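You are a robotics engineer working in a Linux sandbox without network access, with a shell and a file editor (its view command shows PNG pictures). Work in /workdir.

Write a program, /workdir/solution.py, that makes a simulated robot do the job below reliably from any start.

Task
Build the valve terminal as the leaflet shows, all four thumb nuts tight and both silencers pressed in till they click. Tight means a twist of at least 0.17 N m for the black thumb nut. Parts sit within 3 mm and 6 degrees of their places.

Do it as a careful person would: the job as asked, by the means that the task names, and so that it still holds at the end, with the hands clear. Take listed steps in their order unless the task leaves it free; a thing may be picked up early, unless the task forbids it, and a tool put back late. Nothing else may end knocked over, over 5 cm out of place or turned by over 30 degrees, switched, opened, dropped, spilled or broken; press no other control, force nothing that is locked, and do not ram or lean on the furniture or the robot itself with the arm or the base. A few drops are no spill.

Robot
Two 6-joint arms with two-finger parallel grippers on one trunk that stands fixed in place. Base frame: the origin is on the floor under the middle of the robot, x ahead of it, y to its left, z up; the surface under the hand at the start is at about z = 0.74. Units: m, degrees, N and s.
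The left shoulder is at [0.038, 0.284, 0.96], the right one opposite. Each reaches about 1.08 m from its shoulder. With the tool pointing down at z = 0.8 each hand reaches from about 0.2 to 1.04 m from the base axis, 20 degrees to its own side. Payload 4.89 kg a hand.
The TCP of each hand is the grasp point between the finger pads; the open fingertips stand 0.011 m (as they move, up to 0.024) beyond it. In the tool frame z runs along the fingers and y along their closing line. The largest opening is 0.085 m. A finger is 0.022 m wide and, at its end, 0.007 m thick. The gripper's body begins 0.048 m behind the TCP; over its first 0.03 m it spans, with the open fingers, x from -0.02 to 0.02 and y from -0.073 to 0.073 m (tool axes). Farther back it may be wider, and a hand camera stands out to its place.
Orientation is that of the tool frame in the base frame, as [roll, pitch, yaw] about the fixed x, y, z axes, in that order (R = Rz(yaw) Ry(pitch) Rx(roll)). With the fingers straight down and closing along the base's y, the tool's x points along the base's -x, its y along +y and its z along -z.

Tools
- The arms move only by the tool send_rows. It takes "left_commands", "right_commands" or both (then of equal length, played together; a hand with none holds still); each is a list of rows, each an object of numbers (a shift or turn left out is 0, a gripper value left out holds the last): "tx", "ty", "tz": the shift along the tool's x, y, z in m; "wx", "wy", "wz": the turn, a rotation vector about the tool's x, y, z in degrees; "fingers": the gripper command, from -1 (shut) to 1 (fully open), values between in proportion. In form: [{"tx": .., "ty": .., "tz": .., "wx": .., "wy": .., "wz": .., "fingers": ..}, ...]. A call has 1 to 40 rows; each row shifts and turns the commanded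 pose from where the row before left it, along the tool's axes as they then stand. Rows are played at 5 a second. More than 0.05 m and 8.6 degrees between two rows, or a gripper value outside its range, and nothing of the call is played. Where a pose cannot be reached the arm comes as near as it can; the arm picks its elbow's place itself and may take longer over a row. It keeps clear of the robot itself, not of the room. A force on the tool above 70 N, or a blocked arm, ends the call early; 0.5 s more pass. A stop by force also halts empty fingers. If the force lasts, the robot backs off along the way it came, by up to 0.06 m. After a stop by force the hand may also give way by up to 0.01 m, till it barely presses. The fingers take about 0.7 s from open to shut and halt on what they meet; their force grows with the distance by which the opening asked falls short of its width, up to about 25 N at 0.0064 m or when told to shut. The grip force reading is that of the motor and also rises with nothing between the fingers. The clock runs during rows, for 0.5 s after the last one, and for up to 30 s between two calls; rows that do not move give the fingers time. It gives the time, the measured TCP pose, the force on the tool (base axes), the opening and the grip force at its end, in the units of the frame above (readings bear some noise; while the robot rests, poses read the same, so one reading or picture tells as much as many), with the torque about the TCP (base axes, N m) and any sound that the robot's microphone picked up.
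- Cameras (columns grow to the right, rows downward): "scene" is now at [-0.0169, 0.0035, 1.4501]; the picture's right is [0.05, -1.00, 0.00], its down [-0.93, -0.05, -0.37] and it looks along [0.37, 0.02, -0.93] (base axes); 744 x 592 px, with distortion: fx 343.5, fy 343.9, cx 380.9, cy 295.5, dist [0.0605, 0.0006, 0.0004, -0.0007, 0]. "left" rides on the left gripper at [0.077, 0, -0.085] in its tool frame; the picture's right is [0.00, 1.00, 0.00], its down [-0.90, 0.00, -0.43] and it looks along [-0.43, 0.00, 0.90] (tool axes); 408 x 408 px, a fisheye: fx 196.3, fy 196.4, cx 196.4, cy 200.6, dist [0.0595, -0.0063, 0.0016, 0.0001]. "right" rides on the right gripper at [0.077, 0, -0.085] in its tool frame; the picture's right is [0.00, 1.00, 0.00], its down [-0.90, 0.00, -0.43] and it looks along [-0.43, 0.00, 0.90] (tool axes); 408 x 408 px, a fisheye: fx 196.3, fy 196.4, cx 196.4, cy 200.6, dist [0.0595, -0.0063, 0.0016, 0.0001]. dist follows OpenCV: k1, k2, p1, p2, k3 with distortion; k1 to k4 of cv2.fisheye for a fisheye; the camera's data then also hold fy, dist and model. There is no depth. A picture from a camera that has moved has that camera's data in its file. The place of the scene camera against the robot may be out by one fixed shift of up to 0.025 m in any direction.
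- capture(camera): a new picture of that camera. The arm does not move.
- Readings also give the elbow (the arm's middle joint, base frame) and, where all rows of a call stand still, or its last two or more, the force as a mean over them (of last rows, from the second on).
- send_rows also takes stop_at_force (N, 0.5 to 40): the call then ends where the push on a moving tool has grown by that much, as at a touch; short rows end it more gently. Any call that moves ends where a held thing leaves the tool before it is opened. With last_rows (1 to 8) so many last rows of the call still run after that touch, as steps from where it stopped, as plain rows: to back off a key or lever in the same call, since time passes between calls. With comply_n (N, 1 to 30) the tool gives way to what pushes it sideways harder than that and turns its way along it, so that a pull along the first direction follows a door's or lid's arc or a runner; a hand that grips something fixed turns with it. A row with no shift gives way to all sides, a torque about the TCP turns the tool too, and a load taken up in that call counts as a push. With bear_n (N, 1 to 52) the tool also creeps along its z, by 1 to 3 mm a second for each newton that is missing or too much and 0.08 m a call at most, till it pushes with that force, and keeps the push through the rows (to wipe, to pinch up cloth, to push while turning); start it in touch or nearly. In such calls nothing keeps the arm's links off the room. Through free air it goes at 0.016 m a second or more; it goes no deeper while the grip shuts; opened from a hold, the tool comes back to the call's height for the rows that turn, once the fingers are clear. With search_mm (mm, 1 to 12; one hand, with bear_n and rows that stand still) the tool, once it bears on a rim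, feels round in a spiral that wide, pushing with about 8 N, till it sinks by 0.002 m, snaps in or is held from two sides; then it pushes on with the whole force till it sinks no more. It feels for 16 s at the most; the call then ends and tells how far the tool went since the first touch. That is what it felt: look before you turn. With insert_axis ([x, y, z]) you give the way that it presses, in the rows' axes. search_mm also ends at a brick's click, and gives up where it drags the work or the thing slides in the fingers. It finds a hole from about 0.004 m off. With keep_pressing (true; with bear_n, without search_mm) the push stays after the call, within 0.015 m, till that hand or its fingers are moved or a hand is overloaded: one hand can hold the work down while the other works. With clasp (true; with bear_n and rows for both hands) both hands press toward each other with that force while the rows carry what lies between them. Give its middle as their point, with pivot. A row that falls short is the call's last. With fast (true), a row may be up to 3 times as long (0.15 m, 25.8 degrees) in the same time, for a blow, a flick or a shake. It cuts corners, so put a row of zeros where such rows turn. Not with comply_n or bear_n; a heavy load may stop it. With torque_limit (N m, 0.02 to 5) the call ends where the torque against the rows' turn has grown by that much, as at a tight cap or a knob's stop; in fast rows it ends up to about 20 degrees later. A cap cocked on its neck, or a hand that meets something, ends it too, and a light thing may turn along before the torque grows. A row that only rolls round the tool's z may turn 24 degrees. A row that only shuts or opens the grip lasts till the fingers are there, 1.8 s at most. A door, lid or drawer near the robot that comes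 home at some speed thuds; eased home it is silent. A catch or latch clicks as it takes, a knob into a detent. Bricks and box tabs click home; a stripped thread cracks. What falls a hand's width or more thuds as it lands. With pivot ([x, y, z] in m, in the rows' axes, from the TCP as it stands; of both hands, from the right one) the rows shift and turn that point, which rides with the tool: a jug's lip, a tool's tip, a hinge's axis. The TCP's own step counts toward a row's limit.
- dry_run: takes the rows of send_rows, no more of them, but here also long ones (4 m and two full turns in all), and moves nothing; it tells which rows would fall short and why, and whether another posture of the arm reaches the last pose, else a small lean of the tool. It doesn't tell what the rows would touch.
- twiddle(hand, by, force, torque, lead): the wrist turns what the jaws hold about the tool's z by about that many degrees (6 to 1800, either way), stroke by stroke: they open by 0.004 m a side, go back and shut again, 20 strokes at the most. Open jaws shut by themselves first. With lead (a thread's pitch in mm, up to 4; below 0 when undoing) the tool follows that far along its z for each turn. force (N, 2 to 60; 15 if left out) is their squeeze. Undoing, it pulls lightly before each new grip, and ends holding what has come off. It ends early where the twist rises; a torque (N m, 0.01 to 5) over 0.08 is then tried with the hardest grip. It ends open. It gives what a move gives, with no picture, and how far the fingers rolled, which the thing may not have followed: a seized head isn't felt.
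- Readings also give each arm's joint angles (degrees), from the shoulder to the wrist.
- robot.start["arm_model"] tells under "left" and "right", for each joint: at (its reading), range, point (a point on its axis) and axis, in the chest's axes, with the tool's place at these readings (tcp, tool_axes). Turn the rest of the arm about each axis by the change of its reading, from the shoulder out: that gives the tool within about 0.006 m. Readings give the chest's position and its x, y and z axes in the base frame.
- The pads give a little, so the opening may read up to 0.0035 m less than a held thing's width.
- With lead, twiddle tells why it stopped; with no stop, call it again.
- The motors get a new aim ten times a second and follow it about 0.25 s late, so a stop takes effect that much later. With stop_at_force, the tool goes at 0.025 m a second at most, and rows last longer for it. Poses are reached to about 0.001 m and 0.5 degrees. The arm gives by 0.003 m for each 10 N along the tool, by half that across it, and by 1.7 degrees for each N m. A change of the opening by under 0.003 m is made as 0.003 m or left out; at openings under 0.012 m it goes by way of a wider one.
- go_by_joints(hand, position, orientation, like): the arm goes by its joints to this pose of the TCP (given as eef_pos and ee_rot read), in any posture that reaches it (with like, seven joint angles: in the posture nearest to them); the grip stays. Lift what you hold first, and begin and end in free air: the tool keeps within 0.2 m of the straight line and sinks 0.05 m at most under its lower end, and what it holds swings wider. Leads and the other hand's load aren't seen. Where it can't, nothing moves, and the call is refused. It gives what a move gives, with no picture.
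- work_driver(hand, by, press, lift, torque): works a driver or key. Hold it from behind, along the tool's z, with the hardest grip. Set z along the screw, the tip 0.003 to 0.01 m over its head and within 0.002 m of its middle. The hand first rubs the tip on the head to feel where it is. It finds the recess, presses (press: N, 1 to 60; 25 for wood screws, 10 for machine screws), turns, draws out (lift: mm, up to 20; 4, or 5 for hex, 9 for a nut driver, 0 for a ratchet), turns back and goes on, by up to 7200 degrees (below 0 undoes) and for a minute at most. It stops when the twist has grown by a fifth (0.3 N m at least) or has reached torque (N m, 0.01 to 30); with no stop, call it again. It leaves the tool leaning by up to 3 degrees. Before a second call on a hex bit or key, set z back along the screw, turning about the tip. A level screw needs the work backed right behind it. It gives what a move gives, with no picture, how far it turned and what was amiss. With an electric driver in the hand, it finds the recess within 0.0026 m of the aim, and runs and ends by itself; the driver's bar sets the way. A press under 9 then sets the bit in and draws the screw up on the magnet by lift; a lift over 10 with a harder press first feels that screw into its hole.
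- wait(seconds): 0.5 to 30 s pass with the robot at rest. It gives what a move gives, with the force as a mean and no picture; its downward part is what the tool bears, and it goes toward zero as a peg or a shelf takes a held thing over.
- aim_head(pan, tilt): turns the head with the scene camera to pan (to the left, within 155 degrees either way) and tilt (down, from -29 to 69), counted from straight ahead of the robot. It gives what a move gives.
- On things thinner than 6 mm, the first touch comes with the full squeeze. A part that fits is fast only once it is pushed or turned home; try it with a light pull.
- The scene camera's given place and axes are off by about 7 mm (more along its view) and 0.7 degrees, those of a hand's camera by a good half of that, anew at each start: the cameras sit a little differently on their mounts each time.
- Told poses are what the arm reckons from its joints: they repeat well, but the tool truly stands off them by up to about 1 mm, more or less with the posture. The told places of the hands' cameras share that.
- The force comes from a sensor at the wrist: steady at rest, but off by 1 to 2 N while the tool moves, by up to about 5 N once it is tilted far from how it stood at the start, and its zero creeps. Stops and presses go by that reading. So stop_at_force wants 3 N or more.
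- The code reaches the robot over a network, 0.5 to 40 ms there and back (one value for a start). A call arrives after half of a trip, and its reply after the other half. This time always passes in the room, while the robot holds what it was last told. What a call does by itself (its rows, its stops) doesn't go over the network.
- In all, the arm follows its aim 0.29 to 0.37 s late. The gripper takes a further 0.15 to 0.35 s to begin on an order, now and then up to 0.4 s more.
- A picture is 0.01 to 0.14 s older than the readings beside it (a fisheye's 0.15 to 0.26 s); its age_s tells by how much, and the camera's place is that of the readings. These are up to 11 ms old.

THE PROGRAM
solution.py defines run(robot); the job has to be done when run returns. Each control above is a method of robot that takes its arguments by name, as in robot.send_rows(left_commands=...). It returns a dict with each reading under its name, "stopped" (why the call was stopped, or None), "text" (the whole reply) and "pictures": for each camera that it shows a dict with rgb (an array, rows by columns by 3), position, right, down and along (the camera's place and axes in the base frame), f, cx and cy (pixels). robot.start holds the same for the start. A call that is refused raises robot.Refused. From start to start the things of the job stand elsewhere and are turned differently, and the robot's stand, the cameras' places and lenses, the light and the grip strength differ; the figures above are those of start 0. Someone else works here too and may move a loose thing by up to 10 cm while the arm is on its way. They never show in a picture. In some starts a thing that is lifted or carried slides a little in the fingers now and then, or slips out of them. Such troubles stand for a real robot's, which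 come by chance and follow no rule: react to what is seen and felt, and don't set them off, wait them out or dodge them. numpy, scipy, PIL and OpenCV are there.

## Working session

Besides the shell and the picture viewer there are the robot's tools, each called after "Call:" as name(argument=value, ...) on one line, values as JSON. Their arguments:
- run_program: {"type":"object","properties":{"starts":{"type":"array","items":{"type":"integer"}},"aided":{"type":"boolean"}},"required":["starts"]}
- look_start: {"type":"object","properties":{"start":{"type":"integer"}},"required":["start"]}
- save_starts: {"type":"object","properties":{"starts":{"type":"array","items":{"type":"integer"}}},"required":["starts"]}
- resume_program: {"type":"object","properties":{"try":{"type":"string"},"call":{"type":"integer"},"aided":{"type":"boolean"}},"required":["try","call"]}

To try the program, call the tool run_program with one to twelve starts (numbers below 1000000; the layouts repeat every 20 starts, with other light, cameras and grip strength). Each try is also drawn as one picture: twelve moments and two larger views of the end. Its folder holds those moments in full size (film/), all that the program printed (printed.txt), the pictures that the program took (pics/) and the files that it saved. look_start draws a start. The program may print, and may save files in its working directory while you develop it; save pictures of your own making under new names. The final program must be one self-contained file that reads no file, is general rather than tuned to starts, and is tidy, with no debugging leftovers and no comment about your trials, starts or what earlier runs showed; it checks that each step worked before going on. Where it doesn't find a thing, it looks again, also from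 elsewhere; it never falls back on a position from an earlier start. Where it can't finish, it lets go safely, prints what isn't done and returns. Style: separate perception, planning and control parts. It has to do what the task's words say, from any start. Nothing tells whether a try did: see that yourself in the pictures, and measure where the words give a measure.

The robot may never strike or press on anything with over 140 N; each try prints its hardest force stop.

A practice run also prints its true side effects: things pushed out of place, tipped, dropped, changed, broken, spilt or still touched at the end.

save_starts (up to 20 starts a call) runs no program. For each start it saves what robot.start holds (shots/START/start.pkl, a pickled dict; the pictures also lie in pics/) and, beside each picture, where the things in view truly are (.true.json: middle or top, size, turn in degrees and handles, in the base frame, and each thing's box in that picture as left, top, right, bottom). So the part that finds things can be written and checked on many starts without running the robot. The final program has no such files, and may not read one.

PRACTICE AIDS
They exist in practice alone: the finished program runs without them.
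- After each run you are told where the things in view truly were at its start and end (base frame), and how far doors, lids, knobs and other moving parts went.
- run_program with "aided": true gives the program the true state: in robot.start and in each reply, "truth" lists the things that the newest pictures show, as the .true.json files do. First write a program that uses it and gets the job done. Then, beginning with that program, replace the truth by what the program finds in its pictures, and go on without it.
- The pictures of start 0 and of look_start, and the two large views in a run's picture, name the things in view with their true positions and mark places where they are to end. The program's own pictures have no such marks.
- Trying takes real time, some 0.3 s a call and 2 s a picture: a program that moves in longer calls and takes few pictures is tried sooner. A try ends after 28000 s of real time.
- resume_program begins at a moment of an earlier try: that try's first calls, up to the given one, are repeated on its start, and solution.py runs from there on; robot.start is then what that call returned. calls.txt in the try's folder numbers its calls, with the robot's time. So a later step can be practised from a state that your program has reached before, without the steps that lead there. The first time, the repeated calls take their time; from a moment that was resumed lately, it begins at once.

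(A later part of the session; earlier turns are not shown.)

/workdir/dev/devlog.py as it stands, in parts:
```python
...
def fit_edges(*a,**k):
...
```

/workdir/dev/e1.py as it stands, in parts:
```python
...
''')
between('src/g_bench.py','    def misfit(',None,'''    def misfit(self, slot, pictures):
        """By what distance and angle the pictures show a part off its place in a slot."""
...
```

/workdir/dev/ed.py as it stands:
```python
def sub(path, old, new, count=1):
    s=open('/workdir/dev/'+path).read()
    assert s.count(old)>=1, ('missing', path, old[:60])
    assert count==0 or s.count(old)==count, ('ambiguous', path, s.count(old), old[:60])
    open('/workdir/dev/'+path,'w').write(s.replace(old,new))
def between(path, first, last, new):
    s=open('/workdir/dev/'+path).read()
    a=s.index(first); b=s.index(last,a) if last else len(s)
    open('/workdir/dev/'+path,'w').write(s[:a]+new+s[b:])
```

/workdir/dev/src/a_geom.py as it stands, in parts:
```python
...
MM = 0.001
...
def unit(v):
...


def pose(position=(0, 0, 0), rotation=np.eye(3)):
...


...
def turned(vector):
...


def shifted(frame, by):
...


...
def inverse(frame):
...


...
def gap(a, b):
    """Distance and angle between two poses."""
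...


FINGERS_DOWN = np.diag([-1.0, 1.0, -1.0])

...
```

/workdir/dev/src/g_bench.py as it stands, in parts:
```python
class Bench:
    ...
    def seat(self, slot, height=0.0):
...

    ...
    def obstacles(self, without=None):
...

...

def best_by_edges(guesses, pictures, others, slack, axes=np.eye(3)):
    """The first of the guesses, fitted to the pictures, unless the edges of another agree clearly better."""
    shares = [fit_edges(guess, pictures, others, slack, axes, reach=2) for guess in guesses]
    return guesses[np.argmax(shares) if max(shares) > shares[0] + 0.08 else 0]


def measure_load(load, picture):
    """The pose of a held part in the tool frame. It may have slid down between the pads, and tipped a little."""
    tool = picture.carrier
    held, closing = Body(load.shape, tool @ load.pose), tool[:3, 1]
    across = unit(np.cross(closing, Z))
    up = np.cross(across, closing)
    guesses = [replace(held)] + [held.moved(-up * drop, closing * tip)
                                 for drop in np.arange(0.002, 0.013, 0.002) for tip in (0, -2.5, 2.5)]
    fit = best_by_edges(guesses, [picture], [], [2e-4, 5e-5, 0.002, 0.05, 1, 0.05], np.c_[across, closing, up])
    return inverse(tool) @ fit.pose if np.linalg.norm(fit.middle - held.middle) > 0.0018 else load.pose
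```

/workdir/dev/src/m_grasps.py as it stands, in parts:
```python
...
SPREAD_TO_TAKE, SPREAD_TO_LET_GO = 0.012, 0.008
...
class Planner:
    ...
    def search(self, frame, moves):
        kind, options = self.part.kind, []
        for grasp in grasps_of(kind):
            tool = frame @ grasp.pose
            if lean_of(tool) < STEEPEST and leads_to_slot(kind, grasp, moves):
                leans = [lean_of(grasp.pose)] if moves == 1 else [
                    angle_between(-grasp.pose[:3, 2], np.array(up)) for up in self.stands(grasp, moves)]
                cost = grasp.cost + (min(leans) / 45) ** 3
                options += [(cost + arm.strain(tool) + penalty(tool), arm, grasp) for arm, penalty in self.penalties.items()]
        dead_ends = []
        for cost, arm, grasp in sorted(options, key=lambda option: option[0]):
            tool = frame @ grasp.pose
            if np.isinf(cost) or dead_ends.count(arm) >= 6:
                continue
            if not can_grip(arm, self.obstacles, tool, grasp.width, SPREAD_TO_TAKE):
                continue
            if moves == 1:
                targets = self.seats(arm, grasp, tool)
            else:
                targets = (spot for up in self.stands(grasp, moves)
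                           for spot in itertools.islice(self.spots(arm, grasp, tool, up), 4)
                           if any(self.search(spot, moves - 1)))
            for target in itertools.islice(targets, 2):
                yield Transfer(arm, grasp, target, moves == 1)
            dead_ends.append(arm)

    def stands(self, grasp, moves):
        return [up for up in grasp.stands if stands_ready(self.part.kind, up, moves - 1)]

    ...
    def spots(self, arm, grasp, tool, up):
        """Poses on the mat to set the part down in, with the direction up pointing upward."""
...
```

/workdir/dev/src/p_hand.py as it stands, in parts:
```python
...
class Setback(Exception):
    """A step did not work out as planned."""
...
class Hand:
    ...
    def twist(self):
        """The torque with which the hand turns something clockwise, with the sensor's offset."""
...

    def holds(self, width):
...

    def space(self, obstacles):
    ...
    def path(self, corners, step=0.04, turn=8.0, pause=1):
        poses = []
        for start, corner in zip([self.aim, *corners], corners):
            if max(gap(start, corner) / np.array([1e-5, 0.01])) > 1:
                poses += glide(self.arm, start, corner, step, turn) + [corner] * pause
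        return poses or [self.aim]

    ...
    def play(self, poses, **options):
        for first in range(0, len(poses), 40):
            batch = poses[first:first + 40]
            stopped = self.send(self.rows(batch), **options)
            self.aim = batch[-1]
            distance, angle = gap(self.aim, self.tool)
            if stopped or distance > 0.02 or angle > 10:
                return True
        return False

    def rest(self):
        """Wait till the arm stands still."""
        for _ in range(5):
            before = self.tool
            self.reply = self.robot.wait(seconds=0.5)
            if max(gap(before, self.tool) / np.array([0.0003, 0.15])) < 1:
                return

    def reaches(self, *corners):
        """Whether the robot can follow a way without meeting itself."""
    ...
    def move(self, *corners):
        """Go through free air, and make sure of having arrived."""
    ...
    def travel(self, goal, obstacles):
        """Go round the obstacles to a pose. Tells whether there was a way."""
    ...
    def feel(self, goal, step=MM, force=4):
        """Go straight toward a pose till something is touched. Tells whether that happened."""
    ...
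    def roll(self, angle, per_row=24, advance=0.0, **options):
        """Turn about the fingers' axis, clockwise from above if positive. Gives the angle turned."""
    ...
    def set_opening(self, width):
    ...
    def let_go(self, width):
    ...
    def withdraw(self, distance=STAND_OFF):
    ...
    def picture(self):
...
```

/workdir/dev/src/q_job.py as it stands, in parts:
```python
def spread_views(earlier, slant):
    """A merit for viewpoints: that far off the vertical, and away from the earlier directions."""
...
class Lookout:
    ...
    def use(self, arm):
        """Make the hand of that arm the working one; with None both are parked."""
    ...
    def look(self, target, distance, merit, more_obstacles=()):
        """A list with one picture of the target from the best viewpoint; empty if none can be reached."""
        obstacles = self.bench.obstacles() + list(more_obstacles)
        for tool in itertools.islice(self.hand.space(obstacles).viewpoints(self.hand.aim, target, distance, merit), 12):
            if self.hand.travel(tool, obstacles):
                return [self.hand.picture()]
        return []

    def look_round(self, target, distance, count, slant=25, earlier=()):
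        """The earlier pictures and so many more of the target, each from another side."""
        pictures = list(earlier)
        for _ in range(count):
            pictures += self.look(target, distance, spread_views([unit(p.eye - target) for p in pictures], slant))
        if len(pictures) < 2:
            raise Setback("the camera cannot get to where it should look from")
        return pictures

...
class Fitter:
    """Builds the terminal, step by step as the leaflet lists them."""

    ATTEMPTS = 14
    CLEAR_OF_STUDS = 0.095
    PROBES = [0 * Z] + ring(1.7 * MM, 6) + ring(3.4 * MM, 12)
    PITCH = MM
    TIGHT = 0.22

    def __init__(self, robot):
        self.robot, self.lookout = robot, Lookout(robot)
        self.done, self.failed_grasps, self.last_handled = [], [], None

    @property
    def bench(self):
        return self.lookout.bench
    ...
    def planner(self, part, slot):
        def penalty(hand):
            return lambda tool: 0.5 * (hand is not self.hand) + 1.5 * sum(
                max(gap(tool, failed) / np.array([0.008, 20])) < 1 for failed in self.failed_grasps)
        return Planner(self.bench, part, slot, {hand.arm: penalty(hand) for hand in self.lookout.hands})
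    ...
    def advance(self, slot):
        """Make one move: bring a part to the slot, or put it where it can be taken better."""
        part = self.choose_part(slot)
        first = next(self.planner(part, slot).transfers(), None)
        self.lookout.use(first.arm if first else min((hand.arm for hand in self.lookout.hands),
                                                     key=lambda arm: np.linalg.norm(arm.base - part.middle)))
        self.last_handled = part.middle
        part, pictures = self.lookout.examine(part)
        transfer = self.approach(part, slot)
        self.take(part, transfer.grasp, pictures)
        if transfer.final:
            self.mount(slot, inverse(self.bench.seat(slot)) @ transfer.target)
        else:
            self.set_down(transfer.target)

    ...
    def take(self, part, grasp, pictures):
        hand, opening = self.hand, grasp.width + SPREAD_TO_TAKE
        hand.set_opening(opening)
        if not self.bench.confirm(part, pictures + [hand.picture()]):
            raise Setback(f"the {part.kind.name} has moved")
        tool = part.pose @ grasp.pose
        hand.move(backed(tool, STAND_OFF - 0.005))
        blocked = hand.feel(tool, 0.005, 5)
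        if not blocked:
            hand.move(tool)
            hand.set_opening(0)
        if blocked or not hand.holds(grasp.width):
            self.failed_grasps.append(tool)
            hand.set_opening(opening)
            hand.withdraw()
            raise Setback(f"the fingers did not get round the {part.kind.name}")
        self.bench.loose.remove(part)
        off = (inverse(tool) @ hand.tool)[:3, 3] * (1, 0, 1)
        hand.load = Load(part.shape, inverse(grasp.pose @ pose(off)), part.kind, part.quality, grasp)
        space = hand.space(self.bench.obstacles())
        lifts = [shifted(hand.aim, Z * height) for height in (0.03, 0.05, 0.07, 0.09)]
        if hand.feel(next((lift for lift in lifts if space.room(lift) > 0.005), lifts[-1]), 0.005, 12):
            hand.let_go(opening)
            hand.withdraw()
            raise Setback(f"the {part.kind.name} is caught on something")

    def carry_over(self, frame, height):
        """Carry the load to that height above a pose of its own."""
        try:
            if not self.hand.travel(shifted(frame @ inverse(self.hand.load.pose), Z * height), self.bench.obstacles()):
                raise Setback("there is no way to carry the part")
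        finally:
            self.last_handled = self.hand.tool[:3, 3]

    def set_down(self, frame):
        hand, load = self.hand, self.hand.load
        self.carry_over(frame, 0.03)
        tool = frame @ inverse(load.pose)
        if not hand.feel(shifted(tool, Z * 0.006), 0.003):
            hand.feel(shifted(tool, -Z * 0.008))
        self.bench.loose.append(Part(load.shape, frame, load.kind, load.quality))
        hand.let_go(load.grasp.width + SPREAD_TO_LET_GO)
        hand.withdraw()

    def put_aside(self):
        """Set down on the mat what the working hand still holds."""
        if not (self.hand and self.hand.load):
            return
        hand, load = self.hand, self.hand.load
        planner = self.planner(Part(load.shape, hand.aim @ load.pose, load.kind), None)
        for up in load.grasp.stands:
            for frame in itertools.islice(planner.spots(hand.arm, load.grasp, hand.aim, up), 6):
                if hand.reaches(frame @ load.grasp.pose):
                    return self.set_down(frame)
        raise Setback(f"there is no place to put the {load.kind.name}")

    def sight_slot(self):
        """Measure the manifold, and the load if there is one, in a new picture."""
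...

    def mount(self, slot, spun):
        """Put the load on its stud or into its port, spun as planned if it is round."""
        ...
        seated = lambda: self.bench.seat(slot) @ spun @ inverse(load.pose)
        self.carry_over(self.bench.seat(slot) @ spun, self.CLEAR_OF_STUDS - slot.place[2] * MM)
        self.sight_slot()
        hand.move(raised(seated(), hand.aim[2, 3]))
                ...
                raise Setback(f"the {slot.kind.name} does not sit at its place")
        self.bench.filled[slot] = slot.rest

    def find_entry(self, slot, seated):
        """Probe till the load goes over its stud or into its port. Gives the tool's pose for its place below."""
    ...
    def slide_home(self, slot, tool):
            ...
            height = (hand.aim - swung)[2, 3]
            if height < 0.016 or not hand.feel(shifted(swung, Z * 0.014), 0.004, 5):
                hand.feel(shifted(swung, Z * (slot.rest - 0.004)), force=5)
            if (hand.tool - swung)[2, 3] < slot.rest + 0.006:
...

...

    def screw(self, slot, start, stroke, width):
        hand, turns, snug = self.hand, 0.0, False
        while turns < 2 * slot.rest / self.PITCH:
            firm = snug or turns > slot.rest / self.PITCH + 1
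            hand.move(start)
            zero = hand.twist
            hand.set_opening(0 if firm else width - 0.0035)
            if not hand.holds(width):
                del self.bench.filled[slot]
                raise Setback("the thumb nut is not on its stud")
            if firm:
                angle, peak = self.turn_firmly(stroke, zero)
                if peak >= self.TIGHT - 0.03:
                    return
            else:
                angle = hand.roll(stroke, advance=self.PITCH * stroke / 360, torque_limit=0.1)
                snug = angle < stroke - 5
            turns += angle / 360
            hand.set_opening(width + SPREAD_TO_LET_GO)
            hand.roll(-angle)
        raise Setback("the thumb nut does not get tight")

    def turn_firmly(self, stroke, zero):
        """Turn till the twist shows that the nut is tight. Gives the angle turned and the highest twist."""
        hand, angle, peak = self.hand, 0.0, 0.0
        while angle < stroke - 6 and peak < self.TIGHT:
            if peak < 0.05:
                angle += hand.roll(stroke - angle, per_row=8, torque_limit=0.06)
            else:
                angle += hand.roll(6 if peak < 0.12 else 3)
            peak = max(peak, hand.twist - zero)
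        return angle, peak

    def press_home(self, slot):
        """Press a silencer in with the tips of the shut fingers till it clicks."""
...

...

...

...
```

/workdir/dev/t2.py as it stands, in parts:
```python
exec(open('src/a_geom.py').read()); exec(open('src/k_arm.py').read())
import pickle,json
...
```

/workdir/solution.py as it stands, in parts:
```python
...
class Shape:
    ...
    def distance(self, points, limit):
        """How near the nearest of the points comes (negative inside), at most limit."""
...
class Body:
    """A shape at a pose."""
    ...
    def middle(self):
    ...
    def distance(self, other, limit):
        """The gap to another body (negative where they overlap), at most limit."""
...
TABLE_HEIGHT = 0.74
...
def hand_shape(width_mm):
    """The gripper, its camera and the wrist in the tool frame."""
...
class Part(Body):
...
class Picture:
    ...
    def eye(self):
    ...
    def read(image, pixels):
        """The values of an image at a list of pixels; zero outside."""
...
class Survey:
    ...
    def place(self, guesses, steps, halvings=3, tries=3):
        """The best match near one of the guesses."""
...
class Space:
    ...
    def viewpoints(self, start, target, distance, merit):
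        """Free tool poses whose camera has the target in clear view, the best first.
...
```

```bash
cd /workdir/dev; cat > e2.py <<'E'
from ed import *
between('src/g_bench.py','def best_by_edges(','def measure_load','''def best_by_edges(guesses, pictures, others, slack, axes=np.eye(3)):
    """The guess that fits the edges best; a later one has to be clearly better than an earlier one."""
    best, most = None, -1
    for guess in guesses:
        share = fit_edges(guess, pictures, others, slack, axes, reach=2)
        if share > most + 0.06:
            best, most = guess, share
    return best


''')
sub('src/g_bench.py','''                                 for drop in np.arange(0.002, 0.013, 0.002) for tip in (0, -2.5, 2.5)]''',
'''                                 for tip in (0, -2.5, 2.5) for drop in np.arange(0.002, 0.013, 0.002)]''')
sub('src/m_grasps.py','''        dead_ends = []
        for cost, arm, grasp in sorted(options, key=lambda option: option[0]):
''','''        options.sort(key=lambda option: option[0])
        options[:40] = sorted(options[:40], key=lambda option: option[0] + self.tightness(frame, option[2]))
        dead_ends = []
        for cost, arm, grasp in options:
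''')
sub('src/m_grasps.py','''    def stands(self, grasp, moves):''','''    def tightness(self, frame, grasp):
        """From 0 where the open fingers have room among the other loose parts, to 0.5 where they touch one."""
        hand = Body(hand_shape(round((grasp.width + SPREAD_TO_TAKE) / MM)), frame @ grasp.pose)
        others = [other for other in self.bench.loose if other is not self.part]
        return 0.5 - 0.1 * min([0.005] + [hand.distance(other, 0.005) for other in others]) / MM

    def stands(self, grasp, moves):''')
J='src/q_job.py'
sub(J,'''        for tool in itertools.islice(self.hand.space(obstacles).viewpoints(self.hand.aim, target, distance, merit), 12):
            if self.hand.travel(tool, obstacles):
                return [self.hand.picture()]
        return []
''','''        failed = []
        for tool in self.hand.space(obstacles).viewpoints(self.hand.aim, target, distance, merit):
            if any(alike(tool, other, 0.06, 45) for other in failed):
                continue
            if self.hand.travel(tool, obstacles):
                return [self.hand.picture()]
            failed.append(tool)
            if len(failed) == 12:
                break
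        return []
''')
sub(J,'''            pictures += self.look(target, distance, spread_views([unit(p.eye - target) for p in pictures], slant))
        if len(pictures) < 2:
''','''            merit = spread_views([unit(p.eye - target) for p in pictures], slant)
            new = self.look(target, distance, merit)
            if not new and len(pictures) < 2 and not self.hand.load:
                self.use(next(hand.arm for hand in self.hands if hand is not self.hand))
                new = self.look(target, distance, merit)
            pictures += new
        if len(pictures) < 2:
''')
sub('src/a_geom.py','''FINGERS_DOWN =''','''def alike(a, b, distance, angle):
    """Whether two poses differ by less than that distance and that angle."""
    return all(np.less(gap(a, b), (distance, angle)))


FINGERS_DOWN =''')
H='src/p_hand.py'
sub(H,'''            if max(gap(start, corner) / np.array([1e-5, 0.01])) > 1:''','''            if not alike(start, corner, 1e-5, 0.01):''')
sub(H,'''            distance, angle = gap(self.aim, self.tool)
            if stopped or distance > 0.02 or angle > 10:''','''            if stopped or not alike(self.aim, self.tool, 0.02, 10):''')
sub(H,'''            if max(gap(before, self.tool) / np.array([0.0003, 0.15])) < 1:''','''            if alike(before, self.tool, 0.0003, 0.15):''')
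sub(J,'''                max(gap(tool, failed) / np.array([0.008, 20])) < 1 for failed in self.failed_grasps)''',
'''                alike(tool, failed, 0.008, 20) for failed in self.failed_grasps)''')
sub(J,'''        blocked = hand.feel(tool, 0.005, 5)
        if not blocked:
            hand.move(tool)
            hand.set_opening(0)
        if blocked or not hand.holds(grasp.width):
            self.failed_grasps.append(tool)
''','''        if not hand.feel(tool, 0.005, 5):
            hand.move(tool)
        arrived = alike(hand.tool, tool, 0.003, 2)
        if arrived:
            hand.set_opening(0)
        if not (arrived and hand.holds(grasp.width)):
            self.failed_grasps += [tool, tool @ turned(Z * 180)]
''')
sub(J,'''        self.bench.filled[slot] = slot.rest

''','''        self.bench.filled[slot], self.last_handled = slot.rest, None

''')
sub(J,'''hand.feel(shifted(swung, Z * 0.014), 0.004, 5):
                hand.feel(shifted(swung, Z * (slot.rest - 0.004)), force=5)''','''hand.feel(shifted(swung, Z * 0.014), 0.004, 10):
                hand.feel(shifted(swung, Z * (slot.rest - 0.005)), force=5 if slot.rest else 8)''')
between(J,'    def screw(self','    def press_home','''    def screw(self, slot, start, stroke, width):
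        hand, turns, snug = self.hand, 0.0, False
        while turns < 1.5 * slot.rest / self.PITCH:
            hand.move(start)
            zero = hand.twist
            hand.set_opening(0 if snug else width - 0.0035)
            if not hand.holds(width):
                del self.bench.filled[slot]
                raise Setback("the thumb nut is not on its stud")
            if snug:
                angle, peak = self.turn_firmly(stroke, zero)
                if peak >= self.TIGHT:
                    return
                snug = peak > 0.08
            else:
                angle = hand.roll(stroke, advance=self.PITCH * stroke / 360, torque_limit=0.1)
                snug = angle < stroke - 5
            turns += angle / 360
            snug = snug or turns > slot.rest / self.PITCH + 0.7
            hand.set_opening(width + SPREAD_TO_LET_GO)
            hand.roll(-angle)
        raise Setback("the thumb nut does not get tight")

    def turn_firmly(self, stroke, zero):
        """Turn till the nut is well tight, or the pads ride over its knurl. Gives the angle and the highest twist."""
        hand, angle, twists = self.hand, 0.0, [0.0]
        while angle < stroke - 4 and max(twists) < self.TIGHT + 0.05:
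            if max(twists) >= self.TIGHT and twists[-1] < max(twists) - 0.08:
                break
            angle += hand.roll(min(stroke - angle, 12 if max(twists) < 0.06 else 4))
            twists.append(hand.twist - zero)
        return angle, max(twists)

''')
sub(J,"    TIGHT = 0.22","    TIGHT = 0.2")
between(J,'    def put_aside(self','    def sight_slot','''    def put_aside(self):
        """Set down on the mat what the working hand still holds."""
        if not (self.hand and self.hand.load):
            return
        hand, load = self.hand, self.hand.load
        planner = self.planner(Part(load.shape, hand.aim @ load.pose, load.kind), None)
        for up in sorted(load.grasp.stands, key=lambda up: -(planner.part.pose[2, :3] @ up)):
            for frame in itertools.islice(planner.spots(hand.arm, load.grasp, hand.aim, up), 8):
                if hand.reaches(frame @ load.grasp.pose) and self.carry_over(frame, 0.03):
                    return self.lower(frame, 0.03)
        self.lower(shifted(planner.part.pose, Z * (TABLE_HEIGHT - planner.part.middle[2])), 0)

''')
between(J,'    def carry_over(self','    def put_aside','''    def carry_over(self, frame, height):
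        """Carry the load to that height above a pose of its own. Tells whether there was a way."""
        try:
            return self.hand.travel(shifted(frame @ inverse(self.hand.load.pose), Z * height), self.bench.obstacles())
        finally:
            self.last_handled = self.hand.tool[:3, 3]

    def set_down(self, frame):
        """Lower the load toward a pose of its own till it rests on something, and let go."""
        hand, load = self.hand, self.hand.load
        tool = frame @ inverse(load.pose)
        if not hand.feel(shifted(tool, Z * 0.006), 0.003):
            hand.feel(shifted(tool, -Z * 0.008))
        self.bench.loose.append(Part(load.shape, hand.tool @ load.pose, load.kind, load.quality))
        hand.let_go(load.grasp.width + SPREAD_TO_LET_GO)
        hand.withdraw()

''')
sub(J,'return self.lower(frame, 0.03)','return self.set_down(frame)')
sub(J,'self.lower(shifted(planner.part.pose, Z * (TABLE_HEIGHT - planner.part.middle[2])), 0)','self.set_down(shifted(planner.part.pose, Z * (TABLE_HEIGHT - planner.part.middle[2])))')
sub(J,'''        if transfer.final:
            self.mount(slot, inverse(self.bench.seat(slot)) @ transfer.target)
''','''        if not self.carry_over(transfer.target, self.CLEAR_OF_STUDS - slot.place[2] * MM if transfer.final else 0.03):
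            raise Setback(f"there is no way to carry the {part.kind.name}")
        if transfer.final:
            self.mount(slot, inverse(self.bench.seat(slot)) @ transfer.target)
''')
sub(J,'''        self.carry_over(self.bench.seat(slot) @ spun, self.CLEAR_OF_STUDS - slot.place[2] * MM)
''','')
E
python e2.py; cat src/*.py devlog.py > ../solution.py; python -c "import ast;ast.parse(open('../solution.py').read())"; cat v1.py; OMP_NUM_THREADS=1 timeout 550 python v1.py 0 6 2>&1 | tail -32
```

```text
exec(open('lab.py').read())
t=time.time()
for k in KINDS: 
    g=grasps_of(k); print(k.name,len(g),round(time.time()-t,1),{up:[m for m in (1,2,3) if stands_ready(k,up,m)][:1] for up in k.stands})
def kind_of(name): return [k for k in KINDS if k.name.split()[-1] in name and ('valve' not in name or k.name==name)][0]
for n in map(int,sys.argv[1:]):
    d=Data(n); b=Bench.__new__(Bench); b.mat=Body(MAT,d.B); b.leaflet=Body(LEAFLET,d.L); b.manifold=Body(MANIFOLD,d.Mfit); b.filled={}
    K={k.name:k for k in KINDS}; b.loose=[Part(K[nm].shape,po,K[nm],0.7) for nm,po in pickle.load(open(f'../tmp/found{n}.pkl','rb'))]
    for p in b.loose:
        if p.kind.round: p.pose=p.pose@turned(Z*(heading(p.pose[2,:3])-90))
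    st=d.D['start']; arms=[Arm(st['arm_model'][h],np.array(st['chest position'])) for h in HANDS]; print(n)
    for slot in LEAFLET_STEPS:
        ps=b.spares(slot.kind)[0]
        if not ps: continue
        p=min(ps,key=lambda p:np.linalg.norm(p.middle-b.seat(slot)[:3,3])); out=[]; t=time.time()
        for _ in range(5):
            tr=next(Planner(b,p,slot,{a:(lambda t:0) for a in arms}).transfers(),None)
            if not tr: out.append('NONE'); break
            out.append('%s w%.0f c%.2f lean %.0f>%.0f'%('LR'[arms.index(tr.arm)],tr.grasp.width*1e3,tr.grasp.cost,lean_of(p.pose@tr.grasp.pose),lean_of(tr.target@tr.grasp.pose)))
            p.pose=tr.target
            if tr.final: break
        b.loose.remove(p)
        if slot.kind is THUMB_NUT: out.append([6*len(screwing_range(a,b.obstacles(),pointing_down(b.seat(slot,0.0295)[:3,3]),0.025)) for a in arms])
        b.filled[slot]=0
        if len(out)>1 or 'c0.00 lean 0>0' not in out[0] or time.time()-t>2: print('   ',slot.name[:28],out,round(time.time()-t,1))
blue valve 568 0.4 {(0, 0, 1): [1], (0, 1, 0): [2], (0, -1, 0): [2], (1, 0, 0): [3], (-1, 0, 0): [3]}
green valve 568 0.7 {(0, 0, 1): [1], (0, 1, 0): [2], (0, -1, 0): [2], (1, 0, 0): [3], (-1, 0, 0): [3]}
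orange valve 568 1.1 {(0, 0, 1): [1], (0, 1, 0): [2], (0, -1, 0): [2], (1, 0, 0): [3], (-1, 0, 0): [3]}
red plate 960 1.6 {(0, 0, 1): [1], (0, 1, 0): [2], (0, -1, 0): [2], (1, 0, 0): [3], (-1, 0, 0): [3]}
coil 624 2.0 {(0, 0, 1): [1], (0, 1, 0): [2], (1, 0, 0): [2], (-1, 0, 0): [2]}
thumb nut 2160 2.6 {(0, 0, 1): [1], (0, 1, 0): [2], (0, -1, 0): [2]}
silencer 1248 2.9 {(0, 1, 0): [1], (0, -1, 0): [1]}
0
    blue valve ['L w44 c1.74 lean 15>15', 'L w44 c1.20 lean 30>60', 'L w26 c0.00 lean 45>45', 'L w26 c0.00 lean 0>0'] 1.5
    orange valve ['L w26 c0.00 lean 11>0', 'L w26 c0.00 lean 0>0'] 0.2
    coil on the blue valve ['R w46 c0.96 lean 0>0'] 0.2
    thumb nut on the red plate ['L w25 c0.00 lean 0>0', [84, 90]] 1.0
    thumb nut on the blue valve ['L w25 c0.00 lean 0>0', [294, 294]] 0.8
    thumb nut on the green valve ['R w25 c0.00 lean 0>0', [294, 294]] 0.9
    thumb nut on the orange valv ['L w25 c0.00 lean 0>0', [294, 294]] 0.7
6
    blue valve ['R w44 c1.20 lean 45>45', 'R w26 c0.00 lean 45>45', 'L w26 c0.00 lean 0>0'] 0.4
    coil on the orange valve ['L w28 c0.00 lean 36>15', 'R w28 c0.00 lean 0>0'] 0.1
    thumb nut on the red plate ['R w25 c0.18 lean 26>30', 'R w25 c0.00 lean 0>0', [84, 84]] 0.9
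    thumb nut on the blue valve ['R w25 c0.00 lean 0>0', [294, 294]] 0.6
    thumb nut on the green valve ['R w25 c0.00 lean 0>0', [294, 294]] 0.6
    thumb nut on the orange valv ['L w25 c0.00 lean 0>0', [294, 294]] 0.6
    silencer 1 ['R w18 c0.00 lean 15>15'] 0.1
    silencer 2 ['R w18 c0.42 lean 30>60'] 0.1
```

Call:
run_program(starts=[0,5,6,18,4,3], aided=true)

```text
start 0: the program ran to its end; ended at 2192 s after 1487 calls; force stops 0; side effects: none; picture: runs/017_start0/film.png
truly, at the start (base frame, m): valve manifold middle [0.374, 0.023, 0.806], turned -37.0 degrees; blue valve middle [0.351, 0.46, 0.753], turned 27.0 degrees; solenoid coil middle [0.294, 0.363, 0.767], turned -72.0 degrees; green valve middle [0.424, 0.233, 0.774], turned -21.0 degrees; solenoid coil middle [0.351, 0.307, 0.767], turned -71.0 degrees; orange valve middle [0.518, 0.449, 0.77], turned -41.0 degrees; solenoid coil middle [0.339, 0.258, 0.767], turned 92.0 degrees; red blanking plate middle [0.391, -0.342, 0.76], turned -95.0 degrees; black thumb nut middle [0.284, -0.185, 0.759], turned -81.0 degrees; black thumb nut middle [0.237, -0.151, 0.759], turned -178.0 degrees; black thumb nut middle [0.244, -0.265, 0.759], turned 146.0 degrees; black thumb nut middle [0.482, -0.229, 0.759], turned -90.0 degrees; white silencer middle [0.552, -0.222, 0.767], turned 72.0 degrees; white silencer middle [0.288, -0.343, 0.779], turned -33.0 degrees; valve terminal leaflet middle [0.738, -0.016, 0.873], turned -90.0 degrees; valve terminal board middle [0.383, 0.03, 0.755], turned -90.0 degrees
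truly, at the end (base frame, m): valve manifold middle [0.375, 0.023, 0.806], turned -37.0 degrees; blue valve middle [0.292, 0.085, 0.812], turned -37.0 degrees; solenoid coil middle [0.394, 0.047, 0.835], turned -37.0 degrees; green valve middle [0.334, 0.054, 0.812], turned -37.0 degrees; solenoid coil middle [0.353, 0.079, 0.835], turned -37.0 degrees; orange valve middle [0.376, 0.023, 0.812], turned -37.0 degrees; solenoid coil middle [0.311, 0.11, 0.835], turned -37.0 degrees; red blanking plate middle [0.417, -0.009, 0.798], turned -37.0 degrees; black thumb nut middle [0.348, 0.073, 0.857], turned -91.0 degrees; black thumb nut middle [0.307, 0.105, 0.857], turned 168.0 degrees; black thumb nut middle [0.323, -0.189, 0.759], turned -75.0 degrees; black thumb nut middle [0.431, 0.011, 0.813], turned -123.0 degrees; white silencer middle [0.552, -0.222, 0.767], turned 72.0 degrees; white silencer middle [0.289, -0.343, 0.779], turned -33.0 degrees
green valve: the green valve is no longer where it was seen
green valve: the green valve slipped out of the fingers
green valve: the green valve slipped out of the fingers
coil on the orange valve: the coil slipped out of the fingers
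thumb nut on the orange valve: the thumb nut slipped out of the fingers
thumb nut on the orange valve: there is no way to take the thumb nut
thumb nut on the orange valve: there is no way to take the thumb nut
thumb nut on the orange valve: there is no way to take the thumb nut
thumb nut on the orange valve: there is no way to take the thumb nut
thumb nut on the orange valve: there is no way to take the thumb nut
thumb nut on the orange valve: there is no way to take the thumb nut
Stopping: the thumb nut on the orange valve could not be fitted
Not done: thumb nut on the orange valve, silencer 1, silencer 2

start 5: the program ran to its end; ended at 1811 s after 1166 calls; force stops 0; side effects: none; picture: runs/017_start5/film.png
truly, at the start (base frame, m): valve manifold middle [0.433, -0.02, 0.806], turned -90.0 degrees; blue valve middle [0.532, 0.296, 0.774], turned -2.0 degrees; solenoid coil middle [0.251, 0.268, 0.767], turned 50.0 degrees; green valve middle [0.402, 0.236, 0.774], turned -25.0 degrees; solenoid coil middle [0.286, 0.111, 0.767], turned -18.0 degrees; orange valve middle [0.308, 0.358, 0.774], turned -99.0 degrees; solenoid coil middle [0.391, 0.394, 0.763], turned -172.0 degrees; red blanking plate middle [0.264, -0.238, 0.76], turned -136.0 degrees; black thumb nut middle [0.277, -0.367, 0.759], turned -152.0 degrees; black thumb nut middle [0.49, -0.218, 0.759], turned -17.0 degrees; black thumb nut middle [0.556, -0.362, 0.75], turned 121.0 degrees; black thumb nut middle [0.328, -0.15, 0.759], turned 0.0 degrees; white silencer middle [0.279, -0.104, 0.779], turned -164.0 degrees; white silencer middle [0.524, -0.309, 0.779], turned 52.0 degrees; valve terminal leaflet middle [0.686, -0.097, 0.873], turned -92.0 degrees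; valve terminal board middle [0.383, -0.02, 0.755], turned -90.0 degrees
truly, at the end (base frame, m): valve manifold middle [0.434, -0.02, 0.806], turned -90.0 degrees; blue valve middle [0.434, 0.084, 0.812], turned -90.0 degrees; solenoid coil middle [0.465, 0.031, 0.835], turned -90.0 degrees; green valve middle [0.434, 0.032, 0.812], turned -90.0 degrees; solenoid coil middle [0.465, 0.084, 0.835], turned -89.0 degrees; orange valve middle [0.434, -0.02, 0.812], turned -90.0 degrees; solenoid coil middle [0.464, -0.021, 0.835], turned -90.0 degrees; red blanking plate middle [0.433, -0.072, 0.798], turned -90.0 degrees; black thumb nut middle [0.458, -0.02, 0.857], turned -172.0 degrees; black thumb nut middle [0.458, -0.072, 0.813], turned -6.0 degrees; black thumb nut middle [0.458, 0.032, 0.857], turned 127.0 degrees; black thumb nut middle [0.458, 0.084, 0.857], turned -23.0 degrees; white silencer middle [0.458, -0.13, 0.82], turned -157.0 degrees; white silencer middle [0.408, -0.13, 0.82], turned 55.0 degrees
red plate: the red plate slipped out of the fingers
coil on the blue valve: the coil has moved
coil on the blue valve: the coil is no longer where it was seen
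The valve terminal is built.

start 6: the program ran to its end; ended at 2375 s after 1519 calls; force stops 0; side effects: none; picture: runs/017_start6/film.png
truly, at the start (base frame, m): valve manifold middle [0.482, 0.031, 0.806], turned -89.0 degrees; blue valve middle [0.632, 0.339, 0.753], turned -158.0 degrees; solenoid coil middle [0.287, 0.301, 0.767], turned 23.0 degrees; green valve middle [0.435, 0.237, 0.774], turned 77.0 degrees; solenoid coil middle [0.364, 0.451, 0.76], turned -33.0 degrees; orange valve middle [0.462, 0.299, 0.774], turned -91.0 degrees; solenoid coil middle [0.295, 0.187, 0.767], turned 153.0 degrees; red blanking plate middle [0.335, 0.027, 0.76], turned 18.0 degrees; black thumb nut middle [0.324, -0.346, 0.759], turned 118.0 degrees; black thumb nut middle [0.558, -0.227, 0.759], turned 123.0 degrees; black thumb nut middle [0.493, -0.316, 0.759], turned -175.0 degrees; black thumb nut middle [0.603, -0.1, 0.752], turned -63.0 degrees; white silencer middle [0.329, -0.09, 0.779], turned 27.0 degrees; white silencer middle [0.413, -0.407, 0.749], turned -4.0 degrees; valve terminal leaflet middle [0.772, 0.012, 0.873], turned -86.0 degrees; valve terminal board middle [0.432, 0.031, 0.755], turned -89.0 degrees
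truly, at the end (base frame, m): valve manifold middle [0.482, 0.031, 0.806], turned -89.0 degrees; blue valve middle [0.481, 0.134, 0.812], turned -89.0 degrees; solenoid coil middle [0.513, 0.083, 0.835], turned -90.0 degrees; green valve middle [0.482, 0.082, 0.812], turned -89.0 degrees; solenoid coil middle [0.514, 0.031, 0.835], turned -90.0 degrees; orange valve middle [0.483, 0.031, 0.812], turned -90.0 degrees; solenoid coil middle [0.512, 0.135, 0.835], turned -90.0 degrees; red blanking plate middle [0.483, -0.021, 0.798], turned -89.0 degrees; black thumb nut middle [0.506, 0.031, 0.857], turned 99.0 degrees; black thumb nut middle [0.505, 0.135, 0.857], turned 99.0 degrees; black thumb nut middle [0.506, 0.083, 0.857], turned 158.0 degrees; black thumb nut middle [0.507, -0.021, 0.813], turned -93.0 degrees; white silencer middle [0.508, -0.079, 0.82], turned 10.0 degrees; white silencer middle [0.458, -0.079, 0.82], turned 151.0 degrees
blue valve: the blue valve slipped out of the fingers
blue valve: the arm did not get where it was sent
silencer 2: the silencer does not go on
silencer 2: the silencer does not go on
The valve terminal is built.

start 18: the program ran to its end; ended at 2072 s after 1357 calls; force stops 0; side effects: none; picture: runs/017_start18/film.png
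truly, at the start (base frame, m): valve manifold middle [0.445, -0.017, 0.806], turned 105.0 degrees; blue valve middle [0.503, 0.255, 0.774], turned -85.0 degrees; solenoid coil middle [0.3, 0.113, 0.767], turned -116.0 degrees; green valve middle [0.545, 0.183, 0.774], turned 113.0 degrees; solenoid coil middle [0.313, 0.273, 0.767], turned -178.0 degrees; orange valve middle [0.367, 0.402, 0.77], turned -9.0 degrees; solenoid coil middle [0.389, 0.201, 0.767], turned 87.0 degrees; red blanking plate middle [0.534, -0.417, 0.76], turned 1.0 degrees; black thumb nut middle [0.603, -0.098, 0.752], turned -122.0 degrees; black thumb nut middle [0.477, -0.356, 0.759], turned 63.0 degrees; black thumb nut middle [0.576, -0.41, 0.759], turned -9.0 degrees; black thumb nut middle [0.496, -0.302, 0.759], turned -7.0 degrees; white silencer middle [0.625, -0.019, 0.749], turned -95.0 degrees; white silencer middle [0.36, -0.404, 0.779], turned 101.0 degrees; valve terminal leaflet middle [0.752, 0.007, 0.873], turned -93.0 degrees; valve terminal board middle [0.433, -0.02, 0.755], turned -90.0 degrees
truly, at the end (base frame, m): valve manifold middle [0.445, -0.016, 0.806], turned 105.0 degrees; blue valve middle [0.471, -0.117, 0.812], turned 105.0 degrees; solenoid coil middle [0.441, -0.125, 0.835], turned 105.0 degrees; green valve middle [0.458, -0.066, 0.812], turned 104.0 degrees; solenoid coil middle [0.415, -0.024, 0.835], turned 105.0 degrees; orange valve middle [0.446, -0.016, 0.812], turned 105.0 degrees; solenoid coil middle [0.428, -0.074, 0.835], turned 105.0 degrees; red blanking plate middle [0.432, 0.035, 0.798], turned 105.0 degrees; black thumb nut middle [0.409, 0.028, 0.813], turned -6.0 degrees; black thumb nut middle [0.435, -0.073, 0.857], turned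 33.0 degrees; black thumb nut middle [0.422, -0.022, 0.857], turned -39.0 degrees; black thumb nut middle [0.448, -0.123, 0.857], turned -100.0 degrees; white silencer middle [0.393, 0.084, 0.82], turned -56.0 degrees; white silencer middle [0.442, 0.096, 0.82], turned 95.0 degrees
red plate: the red plate slipped out of the fingers
thumb nut on the red plate: the thumb nut slipped out of the fingers
thumb nut on the blue valve: the thumb nut slipped out of the fingers
The valve terminal is built.

start 4: the program ran to its end; ended at 2167 s after 1479 calls; force stops 0; side effects: none; picture: runs/017_start4/film.png
truly, at the start (base frame, m): valve manifold middle [0.583, 0.08, 0.806], turned -90.0 degrees; blue valve middle [0.473, 0.285, 0.774], turned 71.0 degrees; solenoid coil middle [0.482, 0.503, 0.754], turned -38.0 degrees; green valve middle [0.465, 0.069, 0.774], turned 178.0 degrees; solenoid coil middle [0.723, 0.241, 0.754], turned -87.0 degrees; orange valve middle [0.661, 0.465, 0.774], turned -69.0 degrees; solenoid coil middle [0.397, 0.208, 0.767], turned -163.0 degrees; red blanking plate middle [0.522, -0.253, 0.76], turned 3.0 degrees; black thumb nut middle [0.703, 0.064, 0.75], turned -65.0 degrees; black thumb nut middle [0.447, -0.232, 0.759], turned -123.0 degrees; black thumb nut middle [0.394, 0.031, 0.759], turned 122.0 degrees; black thumb nut middle [0.445, 0.143, 0.759], turned 93.0 degrees; white silencer middle [0.415, -0.184, 0.779], turned -141.0 degrees; white silencer middle [0.397, -0.135, 0.779], turned -161.0 degrees; valve terminal leaflet middle [0.88, 0.18, 0.873], turned -93.0 degrees; valve terminal board middle [0.533, 0.08, 0.755], turned -90.0 degrees
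truly, at the end (base frame, m): valve manifold middle [0.583, 0.08, 0.806], turned -90.0 degrees; blue valve middle [0.583, 0.185, 0.812], turned -90.0 degrees; solenoid coil middle [0.614, 0.08, 0.835], turned -90.0 degrees; green valve middle [0.583, 0.131, 0.812], turned -90.0 degrees; solenoid coil middle [0.615, 0.183, 0.835], turned -91.0 degrees; orange valve middle [0.583, 0.08, 0.812], turned -90.0 degrees; solenoid coil middle [0.614, 0.132, 0.835], turned -90.0 degrees; red blanking plate middle [0.583, 0.028, 0.798], turned -90.0 degrees; black thumb nut middle [0.607, 0.028, 0.813], turned -118.0 degrees; black thumb nut middle [0.607, 0.08, 0.857], turned -151.0 degrees; black thumb nut middle [0.607, 0.132, 0.857], turned 112.0 degrees; black thumb nut middle [0.607, 0.184, 0.857], turned 64.0 degrees; white silencer middle [0.558, -0.03, 0.82], turned -136.0 degrees; white silencer middle [0.608, -0.03, 0.82], turned -150.0 degrees
coil on the blue valve: the coil slipped out of the fingers
coil on the orange valve: the coil slipped out of the fingers
The valve terminal is built.

start 3: the simulator could not run this start; take another
```

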